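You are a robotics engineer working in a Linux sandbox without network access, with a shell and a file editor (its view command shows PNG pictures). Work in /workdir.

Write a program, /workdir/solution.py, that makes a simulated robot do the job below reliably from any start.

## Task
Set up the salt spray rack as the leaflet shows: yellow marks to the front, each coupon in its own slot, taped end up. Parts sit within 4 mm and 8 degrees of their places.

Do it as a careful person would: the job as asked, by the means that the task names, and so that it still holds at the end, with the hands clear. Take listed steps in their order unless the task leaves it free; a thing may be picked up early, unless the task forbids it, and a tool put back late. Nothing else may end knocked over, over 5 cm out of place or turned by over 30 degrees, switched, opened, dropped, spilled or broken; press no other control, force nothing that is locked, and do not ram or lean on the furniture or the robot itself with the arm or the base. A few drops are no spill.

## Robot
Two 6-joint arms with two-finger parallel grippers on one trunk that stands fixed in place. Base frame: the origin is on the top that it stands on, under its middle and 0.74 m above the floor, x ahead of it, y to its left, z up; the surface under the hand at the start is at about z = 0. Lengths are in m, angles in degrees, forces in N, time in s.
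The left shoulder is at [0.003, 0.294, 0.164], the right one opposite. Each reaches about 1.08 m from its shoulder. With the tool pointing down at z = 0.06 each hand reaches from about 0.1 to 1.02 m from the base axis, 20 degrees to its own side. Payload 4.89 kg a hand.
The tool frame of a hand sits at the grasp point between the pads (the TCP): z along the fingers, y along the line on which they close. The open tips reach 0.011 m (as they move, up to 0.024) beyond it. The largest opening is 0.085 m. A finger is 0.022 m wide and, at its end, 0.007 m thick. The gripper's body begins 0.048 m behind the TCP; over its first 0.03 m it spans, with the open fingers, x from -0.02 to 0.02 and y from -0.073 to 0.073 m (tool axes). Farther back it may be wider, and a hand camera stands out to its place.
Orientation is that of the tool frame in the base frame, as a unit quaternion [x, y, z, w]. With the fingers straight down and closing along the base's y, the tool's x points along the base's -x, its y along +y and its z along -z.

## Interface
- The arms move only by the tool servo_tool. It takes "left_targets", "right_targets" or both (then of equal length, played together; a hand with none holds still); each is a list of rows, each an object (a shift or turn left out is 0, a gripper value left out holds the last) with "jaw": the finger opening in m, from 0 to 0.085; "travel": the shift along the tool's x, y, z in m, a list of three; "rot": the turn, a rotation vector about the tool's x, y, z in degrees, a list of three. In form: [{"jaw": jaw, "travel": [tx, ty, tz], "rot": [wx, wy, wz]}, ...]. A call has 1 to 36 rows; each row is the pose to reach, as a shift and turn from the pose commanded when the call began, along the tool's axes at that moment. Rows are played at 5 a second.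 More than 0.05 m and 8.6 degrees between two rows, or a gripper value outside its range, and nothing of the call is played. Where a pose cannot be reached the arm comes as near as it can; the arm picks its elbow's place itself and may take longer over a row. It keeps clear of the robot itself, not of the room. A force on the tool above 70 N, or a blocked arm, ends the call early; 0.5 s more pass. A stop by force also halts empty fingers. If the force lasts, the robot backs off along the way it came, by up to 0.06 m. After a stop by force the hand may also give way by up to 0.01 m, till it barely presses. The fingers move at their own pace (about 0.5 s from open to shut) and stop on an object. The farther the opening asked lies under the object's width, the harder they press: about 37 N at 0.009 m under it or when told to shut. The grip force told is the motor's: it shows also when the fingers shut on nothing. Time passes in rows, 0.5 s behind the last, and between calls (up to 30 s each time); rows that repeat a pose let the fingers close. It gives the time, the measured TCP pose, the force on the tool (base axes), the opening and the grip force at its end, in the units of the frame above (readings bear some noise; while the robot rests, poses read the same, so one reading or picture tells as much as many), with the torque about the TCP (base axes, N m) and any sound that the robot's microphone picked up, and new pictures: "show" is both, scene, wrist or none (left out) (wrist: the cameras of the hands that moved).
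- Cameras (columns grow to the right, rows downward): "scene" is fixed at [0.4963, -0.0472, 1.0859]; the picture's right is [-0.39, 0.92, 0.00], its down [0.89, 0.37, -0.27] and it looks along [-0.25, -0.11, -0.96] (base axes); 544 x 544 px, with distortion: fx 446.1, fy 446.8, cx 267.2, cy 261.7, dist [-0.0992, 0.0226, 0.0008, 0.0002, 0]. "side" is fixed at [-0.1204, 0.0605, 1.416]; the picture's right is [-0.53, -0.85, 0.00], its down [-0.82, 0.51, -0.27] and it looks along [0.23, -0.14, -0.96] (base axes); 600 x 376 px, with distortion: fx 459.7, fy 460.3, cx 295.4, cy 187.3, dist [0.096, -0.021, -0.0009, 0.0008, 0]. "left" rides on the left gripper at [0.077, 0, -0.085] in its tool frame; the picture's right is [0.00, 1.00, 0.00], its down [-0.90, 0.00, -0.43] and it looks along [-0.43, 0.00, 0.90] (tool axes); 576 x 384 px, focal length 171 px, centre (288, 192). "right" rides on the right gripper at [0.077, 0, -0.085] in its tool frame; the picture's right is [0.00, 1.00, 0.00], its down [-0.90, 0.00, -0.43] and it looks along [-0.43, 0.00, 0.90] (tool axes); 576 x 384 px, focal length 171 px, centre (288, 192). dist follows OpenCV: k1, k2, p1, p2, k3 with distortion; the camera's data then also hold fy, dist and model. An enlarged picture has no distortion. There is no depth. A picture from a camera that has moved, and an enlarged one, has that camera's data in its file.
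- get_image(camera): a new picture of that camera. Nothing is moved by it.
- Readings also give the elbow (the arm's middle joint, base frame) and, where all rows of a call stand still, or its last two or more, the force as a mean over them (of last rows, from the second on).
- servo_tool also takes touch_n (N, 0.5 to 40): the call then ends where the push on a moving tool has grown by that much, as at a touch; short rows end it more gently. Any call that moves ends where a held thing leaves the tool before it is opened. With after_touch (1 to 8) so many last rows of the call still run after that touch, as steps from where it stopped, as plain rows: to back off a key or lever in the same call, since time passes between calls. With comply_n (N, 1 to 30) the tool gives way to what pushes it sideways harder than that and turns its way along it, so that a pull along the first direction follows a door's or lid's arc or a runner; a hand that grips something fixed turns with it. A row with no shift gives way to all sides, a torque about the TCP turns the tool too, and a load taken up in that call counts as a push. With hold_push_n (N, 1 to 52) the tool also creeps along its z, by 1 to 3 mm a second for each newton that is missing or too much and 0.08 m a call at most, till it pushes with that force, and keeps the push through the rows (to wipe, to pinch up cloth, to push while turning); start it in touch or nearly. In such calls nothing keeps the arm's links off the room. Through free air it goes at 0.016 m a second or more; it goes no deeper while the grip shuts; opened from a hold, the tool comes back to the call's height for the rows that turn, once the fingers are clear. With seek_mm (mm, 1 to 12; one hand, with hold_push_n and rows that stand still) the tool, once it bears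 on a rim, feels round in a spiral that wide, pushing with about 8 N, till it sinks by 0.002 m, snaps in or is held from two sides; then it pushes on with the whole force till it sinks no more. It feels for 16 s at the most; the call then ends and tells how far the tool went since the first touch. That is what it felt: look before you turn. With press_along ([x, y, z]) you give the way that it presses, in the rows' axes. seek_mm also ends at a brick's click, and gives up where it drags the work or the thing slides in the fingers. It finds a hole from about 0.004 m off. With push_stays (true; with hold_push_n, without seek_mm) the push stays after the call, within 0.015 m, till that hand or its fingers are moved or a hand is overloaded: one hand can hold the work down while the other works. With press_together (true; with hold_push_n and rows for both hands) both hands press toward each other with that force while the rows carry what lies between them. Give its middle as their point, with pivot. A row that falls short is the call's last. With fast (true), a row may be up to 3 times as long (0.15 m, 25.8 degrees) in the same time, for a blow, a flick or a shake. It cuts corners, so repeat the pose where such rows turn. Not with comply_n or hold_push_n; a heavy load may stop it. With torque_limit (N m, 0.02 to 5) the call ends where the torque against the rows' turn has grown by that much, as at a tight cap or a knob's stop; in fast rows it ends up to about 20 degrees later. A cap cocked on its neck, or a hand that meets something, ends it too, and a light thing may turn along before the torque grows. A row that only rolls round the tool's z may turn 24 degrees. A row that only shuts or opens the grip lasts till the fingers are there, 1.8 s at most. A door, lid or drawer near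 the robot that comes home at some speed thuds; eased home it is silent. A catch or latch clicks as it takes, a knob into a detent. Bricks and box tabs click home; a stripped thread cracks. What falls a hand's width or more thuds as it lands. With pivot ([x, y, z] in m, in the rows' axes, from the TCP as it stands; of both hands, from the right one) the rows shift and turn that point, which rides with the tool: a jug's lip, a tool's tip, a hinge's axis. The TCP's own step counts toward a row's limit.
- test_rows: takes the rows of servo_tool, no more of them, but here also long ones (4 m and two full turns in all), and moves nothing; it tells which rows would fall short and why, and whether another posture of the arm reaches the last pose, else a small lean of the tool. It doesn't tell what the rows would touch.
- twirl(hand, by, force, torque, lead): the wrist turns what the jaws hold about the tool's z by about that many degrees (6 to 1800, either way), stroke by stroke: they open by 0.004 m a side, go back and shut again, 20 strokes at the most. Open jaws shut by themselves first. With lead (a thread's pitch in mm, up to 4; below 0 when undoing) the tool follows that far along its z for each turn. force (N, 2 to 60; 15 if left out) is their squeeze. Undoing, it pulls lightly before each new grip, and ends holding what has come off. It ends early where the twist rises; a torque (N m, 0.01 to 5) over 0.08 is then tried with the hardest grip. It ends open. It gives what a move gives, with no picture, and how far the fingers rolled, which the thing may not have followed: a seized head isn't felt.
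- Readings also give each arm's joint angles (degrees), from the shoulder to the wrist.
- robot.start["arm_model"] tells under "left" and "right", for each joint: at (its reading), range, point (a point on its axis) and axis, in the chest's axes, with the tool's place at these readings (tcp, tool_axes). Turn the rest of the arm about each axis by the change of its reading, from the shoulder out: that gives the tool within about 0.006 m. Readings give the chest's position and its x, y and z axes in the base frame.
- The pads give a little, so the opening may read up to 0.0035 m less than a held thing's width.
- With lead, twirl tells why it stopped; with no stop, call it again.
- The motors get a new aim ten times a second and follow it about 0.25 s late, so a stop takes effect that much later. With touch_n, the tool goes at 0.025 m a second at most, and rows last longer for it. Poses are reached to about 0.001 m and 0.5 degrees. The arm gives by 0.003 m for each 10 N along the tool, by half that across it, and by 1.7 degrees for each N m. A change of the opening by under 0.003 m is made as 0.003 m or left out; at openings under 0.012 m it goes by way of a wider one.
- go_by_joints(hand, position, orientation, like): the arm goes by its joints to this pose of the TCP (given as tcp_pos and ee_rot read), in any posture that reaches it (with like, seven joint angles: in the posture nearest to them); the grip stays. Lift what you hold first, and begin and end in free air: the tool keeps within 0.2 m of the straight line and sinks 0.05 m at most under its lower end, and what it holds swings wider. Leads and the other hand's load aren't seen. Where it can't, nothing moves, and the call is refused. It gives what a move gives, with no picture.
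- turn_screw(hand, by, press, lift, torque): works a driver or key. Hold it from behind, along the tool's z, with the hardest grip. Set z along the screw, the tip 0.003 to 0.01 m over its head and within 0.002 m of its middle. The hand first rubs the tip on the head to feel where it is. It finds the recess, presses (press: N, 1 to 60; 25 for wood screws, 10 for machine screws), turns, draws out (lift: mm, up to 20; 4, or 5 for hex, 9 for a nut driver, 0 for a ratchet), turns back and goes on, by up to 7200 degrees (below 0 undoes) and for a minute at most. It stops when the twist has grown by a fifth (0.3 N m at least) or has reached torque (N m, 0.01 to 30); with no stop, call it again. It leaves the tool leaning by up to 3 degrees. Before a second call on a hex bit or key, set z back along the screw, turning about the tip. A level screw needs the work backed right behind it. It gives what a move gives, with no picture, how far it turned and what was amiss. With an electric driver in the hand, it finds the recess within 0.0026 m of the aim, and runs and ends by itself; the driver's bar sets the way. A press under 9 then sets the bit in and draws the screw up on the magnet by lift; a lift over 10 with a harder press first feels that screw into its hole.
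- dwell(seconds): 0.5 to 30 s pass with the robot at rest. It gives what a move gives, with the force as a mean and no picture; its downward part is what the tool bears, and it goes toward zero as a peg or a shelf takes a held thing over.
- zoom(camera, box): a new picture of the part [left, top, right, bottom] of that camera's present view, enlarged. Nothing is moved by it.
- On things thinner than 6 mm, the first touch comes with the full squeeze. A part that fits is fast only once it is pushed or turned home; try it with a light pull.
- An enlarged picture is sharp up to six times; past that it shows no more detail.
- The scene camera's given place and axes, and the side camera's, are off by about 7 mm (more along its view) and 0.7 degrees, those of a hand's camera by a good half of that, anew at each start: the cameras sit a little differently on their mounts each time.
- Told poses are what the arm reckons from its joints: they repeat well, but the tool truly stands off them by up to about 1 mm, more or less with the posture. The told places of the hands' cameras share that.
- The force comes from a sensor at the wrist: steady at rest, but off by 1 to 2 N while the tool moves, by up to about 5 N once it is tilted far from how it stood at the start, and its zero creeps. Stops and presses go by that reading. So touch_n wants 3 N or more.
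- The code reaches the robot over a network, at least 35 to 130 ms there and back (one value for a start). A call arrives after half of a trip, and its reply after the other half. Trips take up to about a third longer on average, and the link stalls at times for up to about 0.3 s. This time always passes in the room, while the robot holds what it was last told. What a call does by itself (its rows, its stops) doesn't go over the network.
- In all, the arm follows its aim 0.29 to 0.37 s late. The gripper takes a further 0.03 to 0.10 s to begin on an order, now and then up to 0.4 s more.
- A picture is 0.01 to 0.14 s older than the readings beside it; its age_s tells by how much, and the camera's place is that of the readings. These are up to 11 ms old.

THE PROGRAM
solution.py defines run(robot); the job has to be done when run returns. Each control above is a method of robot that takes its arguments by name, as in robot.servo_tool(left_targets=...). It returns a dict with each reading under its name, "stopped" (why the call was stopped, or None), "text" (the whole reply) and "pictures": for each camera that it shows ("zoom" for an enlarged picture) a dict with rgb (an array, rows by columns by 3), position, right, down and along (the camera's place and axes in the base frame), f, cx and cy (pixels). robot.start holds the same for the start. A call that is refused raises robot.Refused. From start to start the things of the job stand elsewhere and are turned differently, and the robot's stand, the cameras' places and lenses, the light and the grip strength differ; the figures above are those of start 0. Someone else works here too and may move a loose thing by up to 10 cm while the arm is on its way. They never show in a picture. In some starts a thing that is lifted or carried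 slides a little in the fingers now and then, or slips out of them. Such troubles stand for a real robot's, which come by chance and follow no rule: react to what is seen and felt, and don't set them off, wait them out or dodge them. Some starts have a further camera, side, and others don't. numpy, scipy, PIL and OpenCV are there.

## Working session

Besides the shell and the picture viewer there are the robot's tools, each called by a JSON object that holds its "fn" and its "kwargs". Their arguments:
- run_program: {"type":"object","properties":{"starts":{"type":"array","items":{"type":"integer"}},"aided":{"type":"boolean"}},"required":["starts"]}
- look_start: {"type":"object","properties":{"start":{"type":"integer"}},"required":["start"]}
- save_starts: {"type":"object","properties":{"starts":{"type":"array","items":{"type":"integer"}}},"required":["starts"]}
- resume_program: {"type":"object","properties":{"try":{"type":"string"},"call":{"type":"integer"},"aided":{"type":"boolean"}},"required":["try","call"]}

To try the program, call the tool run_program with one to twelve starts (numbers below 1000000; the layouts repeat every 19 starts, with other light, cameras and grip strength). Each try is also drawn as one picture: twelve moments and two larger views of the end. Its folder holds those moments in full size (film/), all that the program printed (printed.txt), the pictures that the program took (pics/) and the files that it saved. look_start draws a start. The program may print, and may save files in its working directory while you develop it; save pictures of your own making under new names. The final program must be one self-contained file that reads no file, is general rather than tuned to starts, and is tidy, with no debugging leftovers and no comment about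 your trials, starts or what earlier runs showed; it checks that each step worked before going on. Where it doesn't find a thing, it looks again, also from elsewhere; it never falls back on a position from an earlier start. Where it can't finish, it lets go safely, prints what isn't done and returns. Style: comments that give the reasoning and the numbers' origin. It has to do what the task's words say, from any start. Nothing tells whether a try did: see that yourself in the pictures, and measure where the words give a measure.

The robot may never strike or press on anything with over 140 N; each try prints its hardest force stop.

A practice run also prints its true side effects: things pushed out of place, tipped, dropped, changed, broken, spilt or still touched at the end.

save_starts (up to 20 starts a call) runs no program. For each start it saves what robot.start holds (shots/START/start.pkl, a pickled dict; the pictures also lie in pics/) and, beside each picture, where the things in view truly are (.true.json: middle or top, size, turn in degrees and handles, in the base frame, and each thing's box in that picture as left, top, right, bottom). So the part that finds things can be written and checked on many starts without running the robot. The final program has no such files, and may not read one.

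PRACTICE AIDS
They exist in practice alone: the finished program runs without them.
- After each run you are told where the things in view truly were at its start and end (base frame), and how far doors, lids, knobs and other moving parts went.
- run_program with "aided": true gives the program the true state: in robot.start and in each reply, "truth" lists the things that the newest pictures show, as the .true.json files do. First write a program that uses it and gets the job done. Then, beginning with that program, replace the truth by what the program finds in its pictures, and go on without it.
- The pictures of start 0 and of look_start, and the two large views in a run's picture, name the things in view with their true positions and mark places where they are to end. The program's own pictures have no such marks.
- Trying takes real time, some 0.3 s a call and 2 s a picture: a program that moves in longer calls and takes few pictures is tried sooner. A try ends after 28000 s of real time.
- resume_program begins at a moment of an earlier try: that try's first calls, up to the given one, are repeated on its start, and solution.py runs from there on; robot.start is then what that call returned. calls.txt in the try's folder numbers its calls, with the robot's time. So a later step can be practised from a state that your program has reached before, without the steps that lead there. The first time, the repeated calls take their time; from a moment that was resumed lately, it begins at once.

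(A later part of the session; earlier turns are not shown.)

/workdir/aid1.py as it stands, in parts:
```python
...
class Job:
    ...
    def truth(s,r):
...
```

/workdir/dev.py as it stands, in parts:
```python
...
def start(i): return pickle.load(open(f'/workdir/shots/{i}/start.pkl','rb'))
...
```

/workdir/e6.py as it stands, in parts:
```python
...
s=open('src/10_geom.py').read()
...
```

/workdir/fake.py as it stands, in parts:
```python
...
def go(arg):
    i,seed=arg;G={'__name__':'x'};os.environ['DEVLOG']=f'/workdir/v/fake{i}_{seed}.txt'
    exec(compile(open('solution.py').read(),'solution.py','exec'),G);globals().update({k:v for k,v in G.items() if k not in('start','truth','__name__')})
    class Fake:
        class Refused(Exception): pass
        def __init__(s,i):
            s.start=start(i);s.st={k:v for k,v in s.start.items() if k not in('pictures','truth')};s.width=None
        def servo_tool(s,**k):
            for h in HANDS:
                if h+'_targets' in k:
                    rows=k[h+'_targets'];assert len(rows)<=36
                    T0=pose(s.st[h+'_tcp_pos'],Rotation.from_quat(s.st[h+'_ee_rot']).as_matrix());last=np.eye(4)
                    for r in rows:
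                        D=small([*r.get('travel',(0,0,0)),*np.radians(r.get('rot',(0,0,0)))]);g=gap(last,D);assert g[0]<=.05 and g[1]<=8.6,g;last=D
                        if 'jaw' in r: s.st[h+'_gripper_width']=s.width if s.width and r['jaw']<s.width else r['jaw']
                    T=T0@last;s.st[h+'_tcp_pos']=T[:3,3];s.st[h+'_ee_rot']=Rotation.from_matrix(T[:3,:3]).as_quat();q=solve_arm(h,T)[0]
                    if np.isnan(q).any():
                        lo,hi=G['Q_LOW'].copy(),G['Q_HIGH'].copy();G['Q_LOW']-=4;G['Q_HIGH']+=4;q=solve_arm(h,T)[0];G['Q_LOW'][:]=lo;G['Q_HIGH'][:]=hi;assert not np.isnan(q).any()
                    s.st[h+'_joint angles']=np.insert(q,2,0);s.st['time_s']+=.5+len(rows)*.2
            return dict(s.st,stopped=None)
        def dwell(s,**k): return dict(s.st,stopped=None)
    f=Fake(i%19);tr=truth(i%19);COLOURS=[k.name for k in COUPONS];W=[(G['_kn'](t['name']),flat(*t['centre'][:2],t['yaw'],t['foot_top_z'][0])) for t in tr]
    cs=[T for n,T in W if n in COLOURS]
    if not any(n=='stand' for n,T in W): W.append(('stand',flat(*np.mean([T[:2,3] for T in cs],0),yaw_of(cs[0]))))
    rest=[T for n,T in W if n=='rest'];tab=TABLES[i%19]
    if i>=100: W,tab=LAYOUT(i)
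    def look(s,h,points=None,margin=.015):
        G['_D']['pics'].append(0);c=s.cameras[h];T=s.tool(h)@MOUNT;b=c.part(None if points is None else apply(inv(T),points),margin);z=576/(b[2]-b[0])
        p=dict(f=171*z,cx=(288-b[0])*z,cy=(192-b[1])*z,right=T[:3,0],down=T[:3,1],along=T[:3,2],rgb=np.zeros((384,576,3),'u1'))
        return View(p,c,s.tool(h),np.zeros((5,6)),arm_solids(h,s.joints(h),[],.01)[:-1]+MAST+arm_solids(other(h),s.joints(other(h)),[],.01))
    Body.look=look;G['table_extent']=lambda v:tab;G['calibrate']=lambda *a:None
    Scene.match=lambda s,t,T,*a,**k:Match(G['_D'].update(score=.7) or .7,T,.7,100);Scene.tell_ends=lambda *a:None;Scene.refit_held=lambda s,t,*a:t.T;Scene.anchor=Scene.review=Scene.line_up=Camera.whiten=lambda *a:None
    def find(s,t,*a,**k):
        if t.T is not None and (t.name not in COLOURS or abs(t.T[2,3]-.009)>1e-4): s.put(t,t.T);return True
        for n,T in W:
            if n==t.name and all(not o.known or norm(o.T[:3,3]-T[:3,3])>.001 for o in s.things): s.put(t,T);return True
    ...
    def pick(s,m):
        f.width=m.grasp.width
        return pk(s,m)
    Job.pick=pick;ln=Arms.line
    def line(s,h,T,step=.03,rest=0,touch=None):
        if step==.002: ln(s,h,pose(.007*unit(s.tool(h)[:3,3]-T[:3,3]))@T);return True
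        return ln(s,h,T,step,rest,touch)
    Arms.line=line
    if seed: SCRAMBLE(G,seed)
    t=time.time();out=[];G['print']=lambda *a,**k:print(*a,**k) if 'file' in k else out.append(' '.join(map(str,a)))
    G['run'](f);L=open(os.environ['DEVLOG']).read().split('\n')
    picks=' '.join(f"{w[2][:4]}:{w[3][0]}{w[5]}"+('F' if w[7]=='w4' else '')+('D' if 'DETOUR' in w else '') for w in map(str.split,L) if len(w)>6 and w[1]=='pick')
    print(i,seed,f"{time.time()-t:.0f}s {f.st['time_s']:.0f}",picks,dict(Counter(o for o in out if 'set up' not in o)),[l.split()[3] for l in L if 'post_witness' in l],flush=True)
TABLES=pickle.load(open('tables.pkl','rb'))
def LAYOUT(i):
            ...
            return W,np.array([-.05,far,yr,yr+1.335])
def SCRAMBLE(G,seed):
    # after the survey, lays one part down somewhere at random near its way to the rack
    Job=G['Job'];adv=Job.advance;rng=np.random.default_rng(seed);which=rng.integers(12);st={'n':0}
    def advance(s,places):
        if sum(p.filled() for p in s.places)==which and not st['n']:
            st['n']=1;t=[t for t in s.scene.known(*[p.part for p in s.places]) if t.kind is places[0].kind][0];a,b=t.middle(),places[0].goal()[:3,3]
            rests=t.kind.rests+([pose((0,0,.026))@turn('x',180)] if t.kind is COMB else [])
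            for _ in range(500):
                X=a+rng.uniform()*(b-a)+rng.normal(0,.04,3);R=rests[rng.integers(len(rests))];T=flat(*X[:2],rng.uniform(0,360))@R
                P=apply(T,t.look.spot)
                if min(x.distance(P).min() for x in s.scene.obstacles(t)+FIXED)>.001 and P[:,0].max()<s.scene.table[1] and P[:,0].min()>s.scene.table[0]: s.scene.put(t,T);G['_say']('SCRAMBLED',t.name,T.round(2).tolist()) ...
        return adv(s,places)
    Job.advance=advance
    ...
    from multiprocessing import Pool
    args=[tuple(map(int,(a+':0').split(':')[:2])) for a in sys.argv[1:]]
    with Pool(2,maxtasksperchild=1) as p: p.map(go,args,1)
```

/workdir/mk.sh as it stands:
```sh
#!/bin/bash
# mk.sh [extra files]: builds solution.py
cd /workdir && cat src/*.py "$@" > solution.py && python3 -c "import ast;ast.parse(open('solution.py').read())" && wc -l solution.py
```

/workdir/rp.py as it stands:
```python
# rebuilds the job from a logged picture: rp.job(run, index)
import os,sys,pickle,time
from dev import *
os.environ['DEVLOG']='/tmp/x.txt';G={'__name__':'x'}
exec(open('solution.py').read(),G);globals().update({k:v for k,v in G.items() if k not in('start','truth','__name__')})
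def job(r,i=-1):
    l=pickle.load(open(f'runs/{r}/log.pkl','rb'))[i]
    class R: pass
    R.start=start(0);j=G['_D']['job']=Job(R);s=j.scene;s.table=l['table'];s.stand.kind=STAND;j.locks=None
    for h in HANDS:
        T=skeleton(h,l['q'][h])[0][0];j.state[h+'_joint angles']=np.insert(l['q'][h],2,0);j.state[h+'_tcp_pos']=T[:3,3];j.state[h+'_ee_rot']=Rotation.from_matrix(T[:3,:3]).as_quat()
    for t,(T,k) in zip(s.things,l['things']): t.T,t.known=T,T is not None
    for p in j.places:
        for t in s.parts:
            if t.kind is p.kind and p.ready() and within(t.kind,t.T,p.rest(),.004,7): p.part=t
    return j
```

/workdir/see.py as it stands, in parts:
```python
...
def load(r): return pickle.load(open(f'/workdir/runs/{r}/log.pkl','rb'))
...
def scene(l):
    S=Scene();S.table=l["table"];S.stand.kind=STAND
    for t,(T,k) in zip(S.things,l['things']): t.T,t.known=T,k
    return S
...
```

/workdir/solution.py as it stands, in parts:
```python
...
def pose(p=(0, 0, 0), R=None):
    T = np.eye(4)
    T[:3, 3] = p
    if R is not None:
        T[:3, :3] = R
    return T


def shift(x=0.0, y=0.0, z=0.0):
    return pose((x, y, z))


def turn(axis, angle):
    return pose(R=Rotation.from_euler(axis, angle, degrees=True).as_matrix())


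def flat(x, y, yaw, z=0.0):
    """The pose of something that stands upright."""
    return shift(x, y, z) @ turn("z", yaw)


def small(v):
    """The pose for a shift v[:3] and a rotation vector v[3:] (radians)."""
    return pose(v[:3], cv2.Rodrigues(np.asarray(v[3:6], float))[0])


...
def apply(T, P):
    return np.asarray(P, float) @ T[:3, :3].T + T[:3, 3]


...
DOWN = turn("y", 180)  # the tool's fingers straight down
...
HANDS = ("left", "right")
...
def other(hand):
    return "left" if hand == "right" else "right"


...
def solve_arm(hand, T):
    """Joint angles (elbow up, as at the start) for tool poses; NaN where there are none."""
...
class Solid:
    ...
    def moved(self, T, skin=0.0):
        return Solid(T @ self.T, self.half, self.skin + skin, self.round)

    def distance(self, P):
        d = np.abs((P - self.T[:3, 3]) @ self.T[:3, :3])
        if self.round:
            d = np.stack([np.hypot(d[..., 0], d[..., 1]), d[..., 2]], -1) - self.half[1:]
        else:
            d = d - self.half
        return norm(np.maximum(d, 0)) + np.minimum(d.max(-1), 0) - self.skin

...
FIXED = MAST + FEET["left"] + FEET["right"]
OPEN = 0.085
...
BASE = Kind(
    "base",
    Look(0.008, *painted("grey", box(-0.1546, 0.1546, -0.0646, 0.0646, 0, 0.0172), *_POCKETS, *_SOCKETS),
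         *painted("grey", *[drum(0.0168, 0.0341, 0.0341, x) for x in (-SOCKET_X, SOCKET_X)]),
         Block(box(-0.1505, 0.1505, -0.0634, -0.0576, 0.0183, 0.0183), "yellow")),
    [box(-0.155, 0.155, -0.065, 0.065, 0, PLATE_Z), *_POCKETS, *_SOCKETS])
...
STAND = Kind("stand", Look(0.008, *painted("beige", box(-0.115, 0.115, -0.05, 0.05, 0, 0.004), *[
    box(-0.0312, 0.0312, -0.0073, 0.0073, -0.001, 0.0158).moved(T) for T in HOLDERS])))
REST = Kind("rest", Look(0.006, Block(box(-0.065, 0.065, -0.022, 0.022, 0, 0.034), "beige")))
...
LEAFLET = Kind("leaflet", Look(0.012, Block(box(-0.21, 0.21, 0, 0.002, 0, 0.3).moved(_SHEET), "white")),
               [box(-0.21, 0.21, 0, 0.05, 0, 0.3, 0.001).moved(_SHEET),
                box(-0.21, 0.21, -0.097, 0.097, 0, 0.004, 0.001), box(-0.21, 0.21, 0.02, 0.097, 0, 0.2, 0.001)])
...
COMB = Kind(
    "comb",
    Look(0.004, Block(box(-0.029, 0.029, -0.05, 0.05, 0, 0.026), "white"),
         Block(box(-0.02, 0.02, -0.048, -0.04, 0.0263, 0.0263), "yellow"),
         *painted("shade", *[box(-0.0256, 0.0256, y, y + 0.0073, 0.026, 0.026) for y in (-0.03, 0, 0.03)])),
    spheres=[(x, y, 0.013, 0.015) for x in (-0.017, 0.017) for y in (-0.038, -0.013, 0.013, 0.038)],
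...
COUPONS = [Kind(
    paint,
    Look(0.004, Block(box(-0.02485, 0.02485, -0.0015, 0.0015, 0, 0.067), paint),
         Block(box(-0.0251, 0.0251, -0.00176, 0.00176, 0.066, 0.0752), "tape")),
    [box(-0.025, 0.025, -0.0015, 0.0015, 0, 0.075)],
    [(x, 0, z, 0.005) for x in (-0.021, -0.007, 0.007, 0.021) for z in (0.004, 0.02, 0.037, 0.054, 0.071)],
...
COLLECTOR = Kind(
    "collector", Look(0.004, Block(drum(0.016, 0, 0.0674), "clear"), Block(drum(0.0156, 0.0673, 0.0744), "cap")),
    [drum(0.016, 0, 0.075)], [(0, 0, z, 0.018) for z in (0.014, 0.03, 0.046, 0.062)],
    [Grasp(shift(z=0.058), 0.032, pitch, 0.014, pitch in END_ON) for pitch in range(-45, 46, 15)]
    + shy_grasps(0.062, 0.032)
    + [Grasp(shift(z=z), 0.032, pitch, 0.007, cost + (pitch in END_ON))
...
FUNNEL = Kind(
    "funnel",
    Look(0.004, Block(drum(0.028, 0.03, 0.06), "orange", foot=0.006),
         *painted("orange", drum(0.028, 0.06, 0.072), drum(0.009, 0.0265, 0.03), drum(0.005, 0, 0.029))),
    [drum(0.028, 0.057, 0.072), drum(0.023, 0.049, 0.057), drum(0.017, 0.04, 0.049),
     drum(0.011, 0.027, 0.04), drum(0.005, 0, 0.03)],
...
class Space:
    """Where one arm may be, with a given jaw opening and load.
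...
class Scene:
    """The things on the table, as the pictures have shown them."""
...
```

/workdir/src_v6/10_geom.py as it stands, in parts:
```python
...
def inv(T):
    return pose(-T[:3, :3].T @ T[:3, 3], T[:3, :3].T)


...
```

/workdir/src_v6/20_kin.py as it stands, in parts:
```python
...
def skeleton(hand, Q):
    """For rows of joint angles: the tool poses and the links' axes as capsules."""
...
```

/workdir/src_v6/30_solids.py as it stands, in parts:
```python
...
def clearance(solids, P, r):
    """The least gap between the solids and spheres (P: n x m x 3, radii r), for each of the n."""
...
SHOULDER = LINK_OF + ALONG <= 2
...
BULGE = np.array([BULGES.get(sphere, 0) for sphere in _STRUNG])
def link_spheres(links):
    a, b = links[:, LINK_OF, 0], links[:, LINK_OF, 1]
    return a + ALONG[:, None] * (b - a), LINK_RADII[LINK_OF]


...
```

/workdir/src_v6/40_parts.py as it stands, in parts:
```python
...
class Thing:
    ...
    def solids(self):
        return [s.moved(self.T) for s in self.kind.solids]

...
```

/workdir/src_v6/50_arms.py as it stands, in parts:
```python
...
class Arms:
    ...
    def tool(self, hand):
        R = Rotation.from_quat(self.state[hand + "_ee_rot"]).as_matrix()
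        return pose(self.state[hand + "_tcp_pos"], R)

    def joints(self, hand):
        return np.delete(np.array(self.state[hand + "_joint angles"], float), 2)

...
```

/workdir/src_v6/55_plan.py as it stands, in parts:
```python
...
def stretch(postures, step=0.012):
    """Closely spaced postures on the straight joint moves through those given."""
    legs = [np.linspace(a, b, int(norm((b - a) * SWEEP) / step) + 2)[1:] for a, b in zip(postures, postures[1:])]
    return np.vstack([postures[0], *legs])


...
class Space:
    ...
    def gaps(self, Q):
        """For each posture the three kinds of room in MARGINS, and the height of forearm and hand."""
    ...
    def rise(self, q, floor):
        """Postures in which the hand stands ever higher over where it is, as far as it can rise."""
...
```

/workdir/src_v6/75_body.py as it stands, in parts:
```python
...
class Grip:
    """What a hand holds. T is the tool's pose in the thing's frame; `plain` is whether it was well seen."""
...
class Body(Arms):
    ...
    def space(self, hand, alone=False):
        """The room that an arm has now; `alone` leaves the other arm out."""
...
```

```bash
cd /workdir && export OMP_NUM_THREADS=1; cat > t1.py <<'E'
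from rp import *
L=pickle.load(open('runs/026_start3808/log.pkl','rb'))
for i,l in enumerate(L[:64]): print(i,l['hand'],l['call'],l['q']['left'].round(),l['q']['right'].round(),''.join('KT-'[0 if k else 1 if T is not None else 2] for T,k in l['things']))
j=job('026_start3808',60)
for q2 in(-40,-20,0):
  print(q2)
  for t in j.scene.things:
    Q=np.array([[a,q2,70,50,90,0] for a in range(-140,30,10)],float);Ls,r=link_spheres(skeleton('left',Q)[1])
    c=clearance(t.solids(),Ls[:,SHOULDER],(r+BULGE)[SHOULDER])
    if c.min()<.01: print('  ',t.name,(c*1e3).round().astype(int))
E
python3 t1.py
```

```text
0 left 3 [-102.  -36.  106.   70.   90. -102.] [36. 17. 63. 80. 90. 36.] ----------------
1 right 4 [-102.  -36.  106.   70.   90. -102.] [36. 17. 63. 80. 90. 36.] ----------------
2 left 7 [-101.  -30.   99.   30.   69.   64.] [36. 17. 63. 80. 90. 36.] ----------------
3 right 9 [-101.  -30.   99.   30.   69.   64.] [ 37.  24.  62.  58. 106. 129.] ----------------
4 right 11 [-101.  -30.   99.   30.   69.   64.] [35. 13. 64. 60. 70. 48.] ----------------
5 right 13 [-101.  -30.   99.   30.   69.   64.] [ 35.  33.  36.  71.  64. -59.] ----------------
6 right 15 [-101.  -30.   99.   30.   69.   64.] [ 35.  22.  54.  46. 102. -17.] ----------------
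7 left 17 [-101.  -30.   96.   70.   82.   26.] [ 35.  22.  54.  46. 102. -17.] ----------------
8 right 19 [-101.  -30.   96.   70.   82.   26.] [  35.   24.   57.   47.   66. -109.] ----------------
9 right 21 [-101.  -30.   96.   70.   82.   26.] [  35.   12.   79.  109.   91. -121.] ----------------
10 right 24 [-101.  -30.   96.   70.   82.   26.] [ 35.   9.  74.  53.  75. 164.] ----------------
11 right 27 [-101.  -30.   96.   70.   82.   26.] [ 35.  10.  65.  46. 107. -18.] ----------------
12 left 29 [-101.  -30.   99.   66.  104.  136.] [ 35.  10.  65.  46. 107. -18.] ----------------
13 left 31 [-102.  -31.   96.   51.   69.   93.] [ 35.  10.  65.  46. 107. -18.] KKKKKKKKKK------
14 left 33 [-102.  -45.  107.   62.   78.    8.] [ 35.  10.  65.  46. 107. -18.] KKKKKKKKKK------
15 right 36 [-103.  -21.   71.   50.   89.    7.] [46. 38. 51. 55. 65. 35.] KKKKKKKKKK------
16 right 38 [-103.  -21.   71.   50.   89.    7.] [ 8. -3. 87. 96. 92. 50.] KKKKKKKKKK------
17 left 52 [-110.  -47.  112.   51.   56.   25.] [  0. -20.  70.  50.  90.  51.] KKKKKKKKKK------
18 right 64 [-114.  -20.   70.   50.   89.   24.] [ 45.  11.  97. 108.  69.  27.] KKKKKKKKKK------
19 right 67 [-135.  -20.   70.   50.   90.   24.] [ 86.  24.  84. 102. 124. 102.] KKKKKKKKKK------
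20 right 70 [-135.    1.   23.   24.   90.   24.] [ 62.  32.  69. 121.  82.  96.] KKKKKKKKKK------
21 right 73 [-135.    1.   23.   24.   90.   24.] [ 51.  51.  38.  85.  55. -96.] KKKKKKKKKK------
22 right 77 [-135.    1.   23.   24.   90.   24.] [ 15.  13. 111. 123.  90. -36.] KKKKKKKKKKKKKKKK
23 right 78 [-135.    1.   23.   24.   90.   24.] [ 15.  13. 111. 123.  90. -36.] KKKKKKKKKKKKKKKK
24 right 86 [-135.    1.   23.   24.   90.   24.] [ 16.  21. 116. 138.  90. -36.] KKKKKKKKKKKKKKKK
25 right 89 [-135.    1.   23.   24.   90.   24.] [ 15.  17. 114. 132.  90. -36.] KKKKTKKKKKKKKKKK
26 right 97 [-135.    1.   23.   24.   90.   24.] [ 47.  10.  89.  98.  90. -20.] KKKKTKKKKKKKKKKK
27 right 99 [-135.    1.   23.   24.   90.   24.] [  36.   27.   66.   72.   78. -153.] KKKKTKKKKKKKKKKK
28 right 101 [-135.    1.   23.   24.   90.   24.] [  69.   38.   55.   67.  115. -116.] KKKKTKKKKKKKKKKK
29 right 103 [-135.    1.   23.   24.   90.   24.] [ 57.  38.  68.  82. 106. -31.] KKKKKKKKKKKKKKKK
30 right 105 [-135.    1.   23.   24.   90.   24.] [  26.   18.   98.   94.   62. -131.] KKKKKKKKKKKKKKKK
31 right 107 [-135.    1.   23.   24.   90.   24.] [ 51.   1. 136. 170. 101.  16.] KKKKKKKKKKKKKKKK
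32 right 110 [-135.    1.   23.   24.   90.   24.] [ 50.  -4. 130. 125.  90. -33.] KKKKKKKKKKKKKKKK
33 right 111 [-135.    1.   23.   24.   90.   24.] [ 50.  -4. 130. 125.  90. -33.] KKKKKKKKKKKKKKKK
34 right 119 [-135.    1.   23.   24.   90.   24.] [ 50.   7. 136. 143.  90. -33.] KKKKKKKKKKKKKKKK
35 right 122 [-135.    1.   23.   24.   90.   24.] [ 50.   1. 134. 135.  90. -33.] KKKKKTKKKKKKKKKK
36 right 125 [-135.    1.   23.   24.   90.   24.] [ 60.  25.  98. 124.  90. 166.] KKKKKTKKKKKKKKKK
37 right 126 [-135.    1.   23.   24.   90.   24.] [ 60.  25.  98. 124.  90. 166.] KKKKKTKKKKKKKKKK
38 right 130 [-135.    1.   23.   24.   90.   24.] [ 60.  27. 100. 127.  90. 166.] KKKKKTKKKKKKKKKK
39 right 137 [-135.    1.   23.   24.   90.   24.] [ 60.  23.  96. 119.  90. 166.] KKKKKKKKKKKKKKKK
40 right 140 [-135.    1.   23.   24.   90.   24.] [ 43.  13. 110. 124.  90.  -8.] KKKKKKKKKKKKKKKK
41 right 141 [-135.    1.   23.   24.   90.   24.] [ 43.  13. 110. 124.  90.  -8.] KKKKKKKKKKKKKKKK
42 right 149 [-135.    1.   23.   24.   90.   24.] [ 44.  22. 116. 137.  90.  -8.] KKKKKKKKKKKKKKKK
43 right 152 [-135.    1.   23.   24.   90.   24.] [ 44.  17. 114. 131.  90.  -8.] KKKKTKKKKKKKKKKK
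44 right 156 [-135.    1.   23.   24.   90.   24.] [ 68.  24. 100. 124.  90.  -7.] KKKKTKKKKKKKKKKK
45 right 157 [-135.    1.   23.   24.   90.   24.] [ 68.  24. 100. 124.  90.  -7.] KKKKTKKKKKKKKKKK
46 right 161 [-135.    1.   23.   24.   90.   24.] [ 68.  26. 102. 128.  90.  -6.] KKKKTKKKKKKKKKKK
47 right 168 [-135.    1.   23.   24.   90.   24.] [ 68.  22.  98. 120.  90.  -6.] KKKKKKKKKKKKKKKK
48 right 172 [-135.    1.   23.   24.   90.   24.] [ 64.  49.  54. 102.  90.  68.] KKKKKKKKKKKKKKKK
49 right 173 [-135.    1.   23.   24.   90.   24.] [ 64.  49.  54. 102.  90.  68.] KKKKKKKKKKKKKKKK
50 right 181 [-135.    1.   23.   24.   90.   24.] [ 64.  50.  58. 109.  91.  68.] KKKKKKKKKKKKKKKK
51 right 184 [-135.    1.   23.   24.   90.   24.] [ 64.  49.  55. 104.  91.  68.] KKKKKKKKKKTKKKKK
52 right 188 [-135.    1.   23.   24.   90.   24.] [69. 41. 64. 86. 92. -5.] KKKKKKKKKKTKKKKK
53 right 189 [-135.    1.   23.   24.   90.   24.] [69. 41. 64. 86. 92. -5.] KKKKKKKKKKTKKKKK
54 right 193 [-135.    1.   23.   24.   90.   24.] [69. 41. 65. 88. 91. -4.] KKKKKKKKKKTKKKKK
55 right 200 [-135.    1.   23.   24.   90.   24.] [69. 41. 64. 86. 92. -4.] KKKKKKKKKKKKKKKK
56 right 209 [-35. -40.  89.  49.  90.  24.] [  70.   63.   27.   90.   90. -106.] KKKKKKKKKKKKKKKK
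57 right 210 [-35. -40.  89.  49.  90.  24.] [  70.   63.   27.   90.   90. -106.] KKKKKKKKKKKKKKKK
58 right 218 [-35. -40.  89.  49.  90.  24.] [  70.   64.   31.   95.   90. -106.] KKKKKKKKKKKKKKKK
59 right 221 [-35. -40.  89.  49.  90.  24.] [  70.   64.   26.   89.   90. -106.] KKKKKKKKKKKTKKKK
60 right 222 [-35. -40.  89.  49.  90.  24.] [  70.   64.   26.   89.   90. -106.] KKKKKKKKKKKTKKKK
61 right 233 [-45. -20.  69.  49.  90.  24.] [ 58.  49.  35.  85.  66. -87.] KKKKKKKKKKKTKKKK
62 right 235 [-45. -20.  69.  49.  90.  24.] [62. 48. 35. 88. 76. 67.] KKKKKKKKKKKTKKKK
63 left 238 [-63. -10. 114.  68.  88. -73.] [45. 14. 41. 56. 90. 67.] KKKKKKKKKKKTKKKK
-40
   red [50 50 50 50 50 50 50 50 32 15  4  0  5 17 34 50 50]
   purple [ 18  -2 -19 -28 -33 -34 -28 -12   8  30  50  50  50  50  50  50  50]
   green [50 50 50 32 17  6  2  3  7 13 26 42 50 50 50 50 50]
-20
   red [50 50 50 50 50 50 50 50 32 15  4  0  5 17 34 50 50]
   purple [ 18  -2 -19 -28 -33 -34 -28 -12   8  30  50  50  50  50  50  50  50]
   green [50 50 50 32 17  6  2  3  7 13 26 42 50 50 50 50 50]
0
   red [50 50 50 50 50 50 50 50 32 15  4  0  5 17 34 50 50]
   purple [ 18  -2 -19 -28 -33 -34 -28 -12   8  30  50  50  50  50  50  50  50]
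   green [50 50 50 32 17  6  2  3  7 13 26 42 50 50 50 50 50]
```

```bash
cd /workdir && export OMP_NUM_THREADS=1; cat > t1.py <<'E'
from rp import *
import glob,json
for i in range(19):
    tr=truth(i)
    print(i,[(G['_kn'](t['name']),np.round(t['centre'][:2],3).tolist(),round(t['yaw'])) for t in tr if G['_kn'](t['name']) in('base','rest','purple')], np.round(start(i)['left_joint angles'])[0])
E
python3 t1.py; ls shots
```

```text
0 [('rest', [0.36, -0.41], -90), ('purple', [0.134, 0.144], -54), ('base', [0.234, -0.136], -88)] 24.0
1 [('rest', [0.41, -0.16], -90), ('purple', [0.292, 0.494], -92), ('base', [0.21, 0.181], 165)] -98.0
2 [('rest', [0.36, -0.31], -90), ('purple', [0.107, 0.208], -90), ('base', [0.315, 0.004], -101)] 18.0
3 [('rest', [0.41, -0.26], -90), ('purple', [0.236, 0.385], -93), ('base', [0.282, 0.061], -86)] -15.0
4 [('rest', [0.41, -0.16], -90), ('purple', [0.3, 0.505], -112), ('base', [0.285, 0.154], -89)] -96.0
5 [('rest', [0.41, -0.31], -90), ('purple', [0.22, 0.348], -106), ('base', [0.264, 0.008], -90)] -22.0
6 [('rest', [0.41, -0.26], -90), ('purple', [0.275, 0.337], -58), ('base', [0.229, 0.035], -145)] -2.0
7 [('rest', [0.41, -0.36], -90), ('purple', [0.291, 0.16], -52), ('base', [0.277, -0.037], -179)] 25.0
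8 [('rest', [0.41, -0.16], -90), ('purple', [0.227, 0.446], -93), ('base', [0.208, 0.186], -16)] -36.0
9 [('rest', [0.41, -0.26], -90), ('purple', [0.182, 0.325], -80), ('base', [0.163, 0.013], 101)] 1.0
10 [('rest', [0.411, -0.248], -82), ('purple', [0.335, 0.416], -121), ('base', [0.266, 0.042], -92)] -14.0
11 [('rest', [0.41, -0.36], -90), ('purple', [0.326, 0.255], -75), ('base', [0.267, -0.067], -91)] 7.0
12 [('rest', [0.41, -0.26], -90), ('purple', [0.283, 0.339], -77), ('base', [0.254, 0.025], -89)] -11.0
13 [('rest', [0.41, -0.16], -90), ('purple', [0.295, 0.474], -111), ('base', [0.193, 0.06], -88)] -95.0
14 [('purple', [0.213, 0.445], -84), ('base', [0.152, 0.186], 4)] -26.0
15 [('rest', [0.41, -0.31], -90), ('purple', [0.268, 0.349], -84), ('base', [0.133, 0.004], -93)] -2.0
16 [('rest', [0.41, -0.36], -90), ('purple', [0.14, 0.197], -69), ('base', [0.365, -0.048], -86)] 38.0
17 [('rest', [0.41, -0.16], -90), ('purple', [0.364, 0.504], -114), ('base', [0.171, 0.245], 5)] -41.0
18 [('rest', [0.41, -0.21], -90), ('purple', [0.271, 0.421], -65), ('base', [0.311, 0.083], -91)] -90.0
0
1
10
1000
11
12
123456
13
14
15
16
17
18
2
2345
250001
3
31337
4
5
500003
6
654321
7
777001
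77777
8
888888
9
9999
999999
```

```bash
cd /workdir && export OMP_NUM_THREADS=1; cat > t1.py <<'E'
from rp import *
j=job('026_start3808',60);s=j.scene
t=[t for t in s.parts if t.name=='purple'][0];t.known=False
j.state['right_gripper_width']=.05
j.grip=Grip('right',t,.05,inv(t.T)@j.tool('right'))
sp=j.space('right');q=j.joints('right');print(sp.gaps(q)*1e3,sp.swing)
up=sp.rise(q,0);print(np.array(up),sp.gaps(np.array(up))*1e3)
g=np.array([69.1,41,63.6,86,91.7,-4.2]);Q=stretch([q,g],.03);print(np.column_stack([Q,sp.gaps(Q)*1e3]))
for a in range(70,-10,-10):
    q2=q.copy();q2[0]=a;print(a,sp.gaps(q2)*1e3)
H=np.array([0,-20,70,50,90,-106.]);print(sp.gaps(H)*1e3)
L=pickle.load(open('runs/026_start3808/log.pkl','rb'))
E
python3 t1.py; grep -n "call 20[0-9]\|^20[0-9]" runs/026_start3808/calls.txt | head -12 | cut -c1-200
```

```text
[[22.3 50.   6.7 89. ]] (np.float64(-268.9), np.float64(409.1))
[[  70.1   63.8   26.    89.4   89.5 -106.5]
 [  70.1   64.    22.7   86.3   89.5 -106.5]] [[ 22.3  50.    6.7  89. ]
 [ 30.7  50.    6.7 109. ]]
[[  70.1   63.8   26.    89.4   89.5 -106.5   22.3   50.     6.7   89. ]
 [  70.    62.6   28.    89.2   89.6 -101.1   21.4   50.    -1.9   89.5]
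 [  70.    61.4   30.    89.    89.7  -95.7   13.8   50.   -10.5   90. ]
 [  69.9   60.2   31.9   88.9   89.8  -90.3    7.3   50.   -19.    90.6]
 [  69.9   59.    33.9   88.7   90.   -85.     5.9   50.   -27.2   91. ]
 [  69.8   57.8   35.9   88.5   90.1  -79.6    4.    50.   -35.    91.5]
 [  69.8   56.6   37.9   88.3   90.2  -74.2    1.3   50.   -42.5   91.9]
 [  69.7   55.4   39.9   88.1   90.3  -68.8   -1.8   50.   -50.3   92.4]
 [  69.7   54.2   41.8   88.    90.4  -63.4   -3.5   50.   -57.9   92.8]
 [  69.6   53.    43.8   87.8   90.5  -58.    -3.8   50.   -65.2   93.4]
 [  69.6   51.8   45.8   87.6   90.7  -52.7   -4.4   50.   -72.2   93.9]
 [  69.5   50.6   47.8   87.4   90.8  -47.3   -5.2   50.   -78.9   94.6]
 [  69.5   49.4   49.7   87.3   90.9  -41.9   -0.7   50.   -85.3   95.3]
 [  69.4   48.2   51.7   87.1   91.   -36.5   12.2   50.   -91.4   96. ]
 [  69.4   47.    53.7   86.9   91.1  -31.1   24.5   50.   -97.2   96.9]
 [  69.3   45.8   55.7   86.7   91.2  -25.7   32.    50.  -102.5   97.8]
 [  69.3   44.6   57.7   86.5   91.4  -20.4   22.5   50.  -106.2   98.8]
 [  69.2   43.4   59.6   86.4   91.5  -15.    12.5   50.  -105.7   99.9]
 [  69.2   42.2   61.6   86.2   91.6   -9.6    2.3   50.  -101.6  101. ]
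 [  69.1   41.    63.6   86.    91.7   -4.2   -6.2   50.   -96.6  102. ]]
70 [[22.3 50.   7.7 89. ]]
60 [[42. 50. 25. 89.]]
50 [[-0.1 50.  25.  89. ]]
40 [[-48.7 -38.3  25.   89. ]]
30 [[-82.6 -49.3  25.   89. ]]
20 [[-157.6 -134.8   25.    89. ]]
10 [[-215.5 -196.8   25.    89. ]]
0 [[-256.1 -233.3   25.    89. ]]
[[ 50.   40.   25.  520.4]]
200:200 394.7 s zoom
201:201 396.5 s servo_tool
202:202 401.6 s servo_tool
203:203 405.3 s servo_tool
204:204 407.4 s servo_tool
205:205 409.4 s servo_tool
206:206 414.7 s servo_tool
207:207 415.6 s servo_tool
208:208 417.8 s servo_tool
209:209 417.9 s zoom
```

{"fn": "save_starts", "kwargs": {"starts": [4009,4028,4047,4066,4085,4015,4034,4053,4072,3999,4018,4037,4056,4002,4021,4040,4005,4024,4014,4033]}}

```text
shots/4009: start.pkl, pics/000_scene.true.json, pics/000_right.true.json, pics/000_left.true.json, pics/000_side.true.json
shots/4028: start.pkl, pics/000_scene.true.json, pics/000_right.true.json, pics/000_left.true.json, pics/000_side.true.json
shots/4047: start.pkl, pics/000_scene.true.json, pics/000_right.true.json, pics/000_left.true.json, pics/000_side.true.json
shots/4066: start.pkl, pics/000_scene.true.json, pics/000_right.true.json, pics/000_left.true.json, pics/000_side.true.json
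shots/4085: start.pkl, pics/000_scene.true.json, pics/000_right.true.json, pics/000_left.true.json, pics/000_side.true.json
shots/4015: start.pkl, pics/000_scene.true.json, pics/000_right.true.json, pics/000_left.true.json, pics/000_side.true.json
shots/4034: start.pkl, pics/000_scene.true.json, pics/000_right.true.json, pics/000_left.true.json, pics/000_side.true.json
shots/4053: start.pkl, pics/000_scene.true.json, pics/000_right.true.json, pics/000_left.true.json, pics/000_side.true.json
shots/4072: start.pkl, pics/000_scene.true.json, pics/000_right.true.json, pics/000_left.true.json, pics/000_side.true.json
shots/3999: start.pkl, pics/000_scene.true.json, pics/000_right.true.json, pics/000_left.true.json, pics/000_side.true.json
shots/4018: start.pkl, pics/000_scene.true.json, pics/000_right.true.json, pics/000_left.true.json, pics/000_side.true.json
shots/4037: start.pkl, pics/000_scene.true.json, pics/000_right.true.json, pics/000_left.true.json, pics/000_side.true.json
shots/4056: start.pkl, pics/000_scene.true.json, pics/000_right.true.json, pics/000_left.true.json, pics/000_side.true.json
shots/4002: start.pkl, pics/000_scene.true.json, pics/000_right.true.json, pics/000_left.true.json, pics/000_side.true.json
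shots/4021: start.pkl, pics/000_scene.true.json, pics/000_right.true.json, pics/000_left.true.json, pics/000_side.true.json
shots/4040: start.pkl, pics/000_scene.true.json, pics/000_right.true.json, pics/000_left.true.json, pics/000_side.true.json
shots/4005: start.pkl, pics/000_scene.true.json, pics/000_right.true.json, pics/000_left.true.json, pics/000_side.true.json
shots/4024: start.pkl, pics/000_scene.true.json, pics/000_right.true.json, pics/000_left.true.json, pics/000_side.true.json
shots/4014: start.pkl, pics/000_scene.true.json, pics/000_right.true.json, pics/000_left.true.json, pics/000_side.true.json
shots/4033: start.pkl, pics/000_scene.true.json, pics/000_right.true.json, pics/000_left.true.json, pics/000_side.true.json
```

```bash
cd /workdir && export OMP_NUM_THREADS=1; cat > t1.py <<'E'
from rp import *
S=sorted(map(int,os.listdir('shots')),key=lambda s:(s%19,s))
for i in S:
    st=start(i);print(i%19,i,np.round(st['left_tcp_pos'],2).tolist(),np.round(st['left_joint angles']).astype(int).tolist(),np.round(st['right_tcp_pos'],2).tolist(),np.round(st['right_joint angles']).astype(int).tolist())
E
python3 t1.py; grep -A3 "^ *0.0  survey" runs/02[56]_start38*/log.txt | head -0
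```

```text
0 0 [0.56, 0.05, 0.27] [24, 16, 0, 83, 99, 90, 24] [0.29, -0.25, 0.28] [8, -34, 0, 123, 89, 90, 8]
0 4009 [0.64, 0.1, 0.28] [18, 22, 0, 74, 96, 90, 18] [0.4, -0.4, 0.35] [-20, -25, 0, 109, 84, 90, -20]
0 4028 [0.56, 0.05, 0.29] [24, 16, 0, 80, 96, 90, 24] [0.3, -0.25, 0.33] [8, -33, 0, 115, 82, 90, 8]
0 4047 [0.64, 0.02, 0.24] [24, 28, 0, 69, 98, 90, 24] [0.48, -0.44, 0.34] [-22, -13, 0, 102, 89, 90, -22]
0 4066 [0.56, -0.01, 0.31] [29, 21, 0, 71, 92, 90, 29] [0.37, -0.3, 0.31] [-3, -27, 0, 116, 89, 90, -3]
0 4085 [0.47, -0.0, 0.26] [33, 13, 0, 89, 102, 90, 33] [0.39, -0.4, 0.25] [-22, -26, 0, 124, 98, 90, -21]
1 1 [0.16, 0.67, 0.26] [-98, -37, 0, 128, 91, 90, -98] [0.39, 0.04, 0.32] [41, 7, 0, 86, 93, 90, 41]
2 2 [0.64, 0.08, 0.28] [18, 23, 0, 72, 95, 90, 18] [0.59, -0.47, 0.33] [-20, 3, 0, 90, 93, 90, -20]
3 3 [0.46, 0.39, 0.3] [-15, -15, 0, 110, 94, 90, -15] [0.56, -0.03, 0.32] [25, 17, 0, 74, 91, 90, 25]
4 4 [0.17, 0.68, 0.32] [-96, -35, 0, 117, 82, 90, -96] [0.48, 0.01, 0.29] [33, 13, 0, 84, 96, 90, 33]
5 5 [0.63, 0.51, 0.31] [-22, 9, 0, 85, 94, 90, -22] [0.56, -0.04, 0.28] [25, 17, 0, 80, 97, 90, 25]
5 4014 [0.61, 0.51, 0.3] [-23, 7, 0, 89, 96, 90, -23] [0.56, -0.06, 0.34] [23, 14, 0, 75, 90, 90, 23]
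5 4033 [0.42, 0.45, 0.31] [-26, -21, 0, 113, 92, 90, -26] [0.56, -0.05, 0.26] [24, 16, 0, 84, 100, 90, 24]
5 9999 [0.47, 0.42, 0.27] [-19, -14, 0, 114, 100, 90, -19] [0.61, -0.08, 0.28] [20, 19, 0, 77, 96, 90, 20]
6 6 [0.57, 0.3, 0.27] [-2, 3, 0, 98, 101, 90, -2] [0.57, -0.19, 0.34] [10, 7, 0, 83, 91, 90, 10]
6 4015 [0.58, 0.27, 0.34] [2, 4, 0, 87, 91, 90, 2] [0.52, -0.2, 0.29] [10, 1, 0, 97, 98, 90, 10]
6 4034 [0.53, 0.18, 0.31] [12, 2, 0, 94, 96, 90, 12] [0.67, -0.22, 0.25] [6, 19, 0, 82, 102, 90, 6]
6 4053 [0.66, 0.37, 0.31] [-8, 13, 0, 81, 94, 90, -9] [0.52, -0.21, 0.25] [10, 2, 0, 103, 105, 90, 10]
6 4072 [0.56, 0.24, 0.29] [6, 3, 0, 96, 99, 90, 6] [0.64, -0.28, 0.32] [0, 12, 0, 81, 93, 90, 0]
6 31337 [0.52, 0.2, 0.27] [10, 2, 0, 100, 101, 90, 10] [0.53, -0.19, 0.35] [11, 2, 0, 88, 89, 90, 11]
7 7 [0.56, 0.04, 0.33] [25, 16, 0, 74, 90, 90, 25] [0.54, -0.55, 0.26] [-30, 0, 0, 103, 103, 90, -30]
8 8 [0.46, 0.55, 0.31] [-36, -13, 0, 107, 94, 90, -36] [0.47, 0.04, 0.28] [35, 15, 0, 82, 98, 90, 35]
8 2345 [0.45, 0.61, 0.33] [-44, -11, 0, 102, 91, 90, -44] [0.47, 0.04, 0.31] [35, 15, 0, 79, 94, 90, 35]
9 9 [0.6, 0.28, 0.32] [1, 7, 0, 86, 93, 90, 1] [0.65, -0.28, 0.27] [0, 15, 0, 84, 99, 90, 0]
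9 3999 [0.55, 0.33, 0.33] [-5, -2, 0, 95, 93, 90, -5] [0.65, -0.28, 0.27] [0, 15, 0, 84, 99, 90, 0]
9 4018 [0.61, 0.37, 0.29] [-9, 6, 0, 93, 98, 90, -9] [0.65, -0.28, 0.27] [0, 15, 0, 84, 99, 90, 0]
9 4037 [0.52, 0.22, 0.27] [8, 0, 0, 102, 101, 90, 8] [0.65, -0.28, 0.27] [0, 15, 0, 85, 99, 90, 0]
9 4056 [0.51, 0.24, 0.33] [6, -4, 0, 96, 92, 90, 6] [0.65, -0.28, 0.27] [0, 15, 0, 84, 99, 90, 0]
10 10 [0.62, 0.42, 0.31] [-14, 8, 0, 86, 94, 90, -14] [0.55, -0.11, 0.24] [19, 12, 0, 92, 104, 90, 19]
10 77777 [0.49, 0.46, 0.34] [-24, -11, 0, 101, 90, 90, -24] [0.63, -0.1, 0.26] [17, 21, 0, 78, 99, 90, 17]
10 999999 [0.57, 0.41, 0.33] [-14, 0, 0, 92, 92, 90, -14] [0.56, -0.01, 0.26] [27, 20, 0, 79, 99, 90, 27]
11 11 [0.56, 0.22, 0.29] [7, 5, 0, 94, 98, 90, 7] [0.5, -0.25, 0.3] [4, -5, 0, 102, 97, 90, 4]
11 888888 [0.62, 0.24, 0.32] [4, 12, 0, 81, 92, 90, 4] [0.53, -0.17, 0.26] [13, 5, 0, 98, 103, 90, 13]
12 12 [0.67, 0.4, 0.28] [-11, 14, 0, 83, 98, 90, -11] [0.54, -0.16, 0.34] [14, 5, 0, 86, 91, 90, 14]
12 1000 [0.59, 0.32, 0.35] [-4, 4, 0, 86, 90, 90, -4] [0.56, -0.08, 0.25] [22, 14, 0, 89, 103, 90, 22]
12 4002 [0.58, 0.37, 0.3] [-9, 3, 0, 94, 97, 90, -9] [0.54, -0.14, 0.26] [16, 8, 0, 94, 102, 90, 16]
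12 4021 [0.54, 0.3, 0.34] [-2, -2, 0, 92, 91, 90, -2] [0.6, -0.18, 0.27] [10, 12, 0, 87, 99, 90, 10]
12 4040 [0.48, 0.29, 0.34] [-1, -10, 0, 101, 90, 90, -1] [0.54, -0.16, 0.32] [15, 5, 0, 89, 94, 90, 15]
13 13 [0.17, 0.65, 0.28] [-95, -39, 0, 125, 86, 90, -95] [0.47, 0.0, 0.34] [32, 11, 0, 79, 90, 90, 32]
13 123456 [0.47, 0.41, 0.27] [-17, -13, 0, 113, 100, 90, -17] [0.47, 0.03, 0.28] [35, 15, 0, 82, 97, 90, 35]
14 14 [0.54, 0.51, 0.28] [-26, -2, 0, 102, 100, 90, -26] [0.56, 0.01, 0.31] [29, 22, 0, 70, 91, 90, 29]
15 15 [0.57, 0.3, 0.32] [-2, 2, 0, 91, 93, 90, -2] [0.55, -0.09, 0.32] [21, 12, 0, 81, 93, 90, 21]
15 4005 [0.53, 0.34, 0.29] [-7, -5, 0, 103, 99, 90, -7] [0.54, -0.14, 0.32] [17, 7, 0, 86, 94, 90, 17]
15 4024 [0.64, 0.41, 0.27] [-12, 11, 0, 90, 101, 90, -12] [0.55, -0.09, 0.31] [21, 12, 0, 82, 94, 90, 20]
15 777001 [0.57, 0.37, 0.25] [-10, 2, 0, 102, 104, 90, -10] [0.61, -0.15, 0.29] [14, 14, 0, 82, 96, 90, 14]
16 16 [0.39, -0.01, 0.34] [38, 5, 0, 86, 91, 90, 39] [0.43, -0.43, 0.32] [-22, -20, 0, 110, 90, 90, -22]
17 17 [0.37, 0.51, 0.28] [-41, -29, 0, 121, 92, 90, -41] [0.47, 0.01, 0.33] [33, 12, 0, 79, 91, 90, 33]
18 18 [0.19, 0.63, 0.33] [-90, -40, 0, 118, 78, 90, -90] [0.47, -0.03, 0.25] [29, 9, 0, 94, 103, 90, 29]
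18 250001 [0.49, 0.41, 0.28] [-17, -11, 0, 110, 99, 90, -17] [0.55, -0.09, 0.31] [21, 12, 0, 83, 95, 90, 21]
18 500003 [0.18, 0.63, 0.28] [-94, -42, 0, 126, 83, 90, -93] [0.55, -0.1, 0.29] [20, 12, 0, 86, 97, 90, 20]
18 654321 [0.18, 0.63, 0.29] [-95, -43, 0, 124, 82, 90, -95] [0.55, -0.11, 0.32] [19, 10, 0, 83, 93, 90, 19]
```

```bash
cd /workdir && export OMP_NUM_THREADS=1; python3 - <<'E'
s=open('fake.py').read()
s=s.replace("    if i>=100: W,tab=LAYOUT(i)\n","    if i>=100: W,tab=LAYOUT(i)\n    if seed>=1000: W=VARY(f,i,W,tab,seed)\n")
s=s.replace("    if seed: SCRAMBLE(G,seed)\n","    if 0<seed<1000: SCRAMBLE(G,seed)\n")
s=s.replace("T=T0@last;s.st","T=T0@last\n                    if seed>=1000 and len(rows)>4: T=T@small(np.r_[NZ.normal(0,.0004,3),NZ.normal(0,.002,3)])\n                    s.st")
s=s.replace("    class Fake:","    NZ=np.random.default_rng(seed)\n    class Fake:")
s=s.replace("def SCRAMBLE","""def VARY(f,i,W,tab,seed):
    # another start on the same layout: hands elsewhere, things seen a little off, perhaps one moved
    rng=np.random.default_rng(seed*100+i);U=rng.uniform;N=rng.normal
    K={k.name:k for k in (BASE,STAND,REST,LEAFLET,COMB,COLLECTOR,FUNNEL,*COUPONS)}
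    D=pose((*N(0,.0012,2),0));W=[(n,D@T@flat(*N(0,.0004,2),N(0,.3))) for n,T in W]
    if U()<.5:
        for _ in range(200):
            k=rng.choice([k for k,(n,T) in enumerate(W) if n in('comb','collector','funnel')]);n,T=W[k];a=U(0,6.28);r=U(.05,.1)
            T=shift(r*np.cos(a),r*np.sin(a))@T@turn('z',U(-30,30));P=apply(T,K[n].look.spot)
            S=[x.moved(B) for m,(o,B) in enumerate(W) if m!=k for x in K[o].solids]+FIXED
            if min(x.distance(P).min() for x in S)>.008 and P[:,0].max()<tab[1]-.03 and P[:,0].min()>tab[0]+.02 and P[:,1].min()>tab[2]+.03: W[k]=(n,T);break
    S=[x.moved(B) for o,B in W for x in K[o].solids]
    for _ in range(500):
        X={h:np.array(f.start[h+'_tcp_pos']) for h in HANDS}
        if i%19 in(1,4,8,13,14,17,18): X['left']=np.array([.17+U(-.02,.02),.65+U(-.03,.03),0]) if U()<.5 else np.array([.48+U(-.1,.1),.5+U(-.1,.1),0])
        else: X['left']+=U(-.09,.09,3)
        X['right']+=U(-.06,.06,3);Q={}
        for h in HANDS: X[h][2]=U(.24,.35);Q[h]=solve_arm(h,pose(X[h])@DOWN)[0]
        if np.isnan([*Q.values()]).any(): continue
        ok=True
        for h in HANDS:
            L,r=link_spheres(skeleton(h,Q[h])[1])
            ok&=clearance(S,L[:,SHOULDER],(r+BULGE)[SHOULDER])[0]>0 and Space(h,OPEN,S,tab,neighbour=Q[other(h)]).gaps(Q[h])[0,:3].min()>.005
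        if ok:
            for h in HANDS: f.st.update({h+'_tcp_pos':X[h],h+'_ee_rot':np.array([0,1.,0,0]),h+'_joint angles':np.insert(Q[h],2,0)})
            f.start=dict(f.start,**f.st);break
    init=Scene.__init__
    def init2(s): init(s);s.rng=np.random.default_rng(seed)
    Scene.__init__=init2
    return W
def SCRAMBLE""")
s=s.replace("""    print(i,seed,f"{time.time()-t:.0f}s {f.st['time_s']:.0f}",picks""","""    if seed>=1000: picks=f"q{f.start['left_joint angles'][0]:.0f} "+' '.join(p for p in picks.split() if p[-1] in 'FD' or float(p.split(':')[1][1:])>7)+f" nr{sum('NO ROUTE' in l for l in L)}"
    print(i,seed,f"{time.time()-t:.0f}s {f.st['time_s']:.0f}",picks""")
s=s.replace("    args=[tuple(map(int,(a+':0').split(':')[:2])) for a in sys.argv[1:]]","    args=[tuple(map(int,(a+':0').split(':')[:2])) for a in sys.argv[1:]];SRC=open('solution.py').read()")
s=s.replace("open('solution.py').read(),'solution.py'","SRC,'solution.py'")
open('fake.py','w').write(s)
E
./mk.sh devtail.py; time timeout 570 python3 fake.py $(for s in 1000 1001 1002 1003; do for i in 1 4 8 13 14 17 18; do echo $i:$s; done; done) 2>&1 | cut -c1-250
```

```text
2497 solution.py
4 1000 10s 452 q-98  nr0 {} []
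1 1000 13s 516 q-27  nr2 {} []
8 1000 12s 485 q-14 blac:r6.0F nick:r6.5F nr0 {} ['True', 'True']
13 1000 13s 504 q-97  nr0 {} []
14 1000 24s 669 q-20 nick:r6.5F blac:r9.8F nr2 {} ['True', 'False']
18 1000 11s 495 q-32  nr0 {} []
17 1000 33s 581 q-20 blac:l10.6D blac:r7.1F nick:r8.8F bras:r5.5F nr7 {} ['False', 'True', 'False']
1 1001 12s 514 q-28  nr0 {} []
4 1001 11s 480 q-39  nr0 {} []
13 1001 17s 502 q-31  nr2 {} []
14 1001 18s 660 q-19 nick:r6.5F blac:r9.1F nr1 {} ['True', 'False']
17 1001 38s 571 q-42 blac:l10.5D blac:r7.1F nick:r8.8F bras:r6.5F nr6 {} ['False', 'True', 'False']
18 1001 11s 511 q-94  nr0 {} []
1 1002 14s 514 q-28  nr0 {} []
4 1002 11s 501 q-27  nr0 {} []
8 1002 15s 470 q-93  nr2 {} []
8 1001 135s 1085 q-99 purp:r10.9 purp:r15.4 purp:r21.0 purp:r28.4 purp:r35.9 purp:r44.5 purp:r54.9 purp:r65.4 purp:r77.2 purp:r90.3 nr72 {'Trouble: there is no way to carry the purple.': 12, 'Trouble: there is no way to the purple.': 2, 'Not in place
13 1002 13s 528 q-92  nr0 {} []
14 1002 20s 644 q-47 nick:r6.5F blac:r8.9F nr0 {} ['True', 'False']
18 1002 12s 504 q-23  nr0 {} []
17 1002 32s 539 q-98 blac:l10.4D blac:r7.1F nick:r8.9F bras:r6.5F nr8 {} ['False', 'True', 'False']
1 1003 15s 508 q-99  nr1 {} []
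4 1003 11s 473 q-42  nr0 {} []
13 1003 12s 496 q-94  nr0 {} []
8 1003 15s 486 q-93  nr2 {} []
14 1003 21s 661 q-37 nick:r6.5F blac:r9.5F nr0 {} ['True', 'False']
17 1003 30s 574 q-21 blac:l10.3D blac:r7.0F nick:r8.9F bras:r6.5F nr7 {} ['False', 'True', 'False']
18 1003 13s 516 q-96  nr0 {} []
real	5m9.512s
user	10m6.712s
sys	0m2.633s
```

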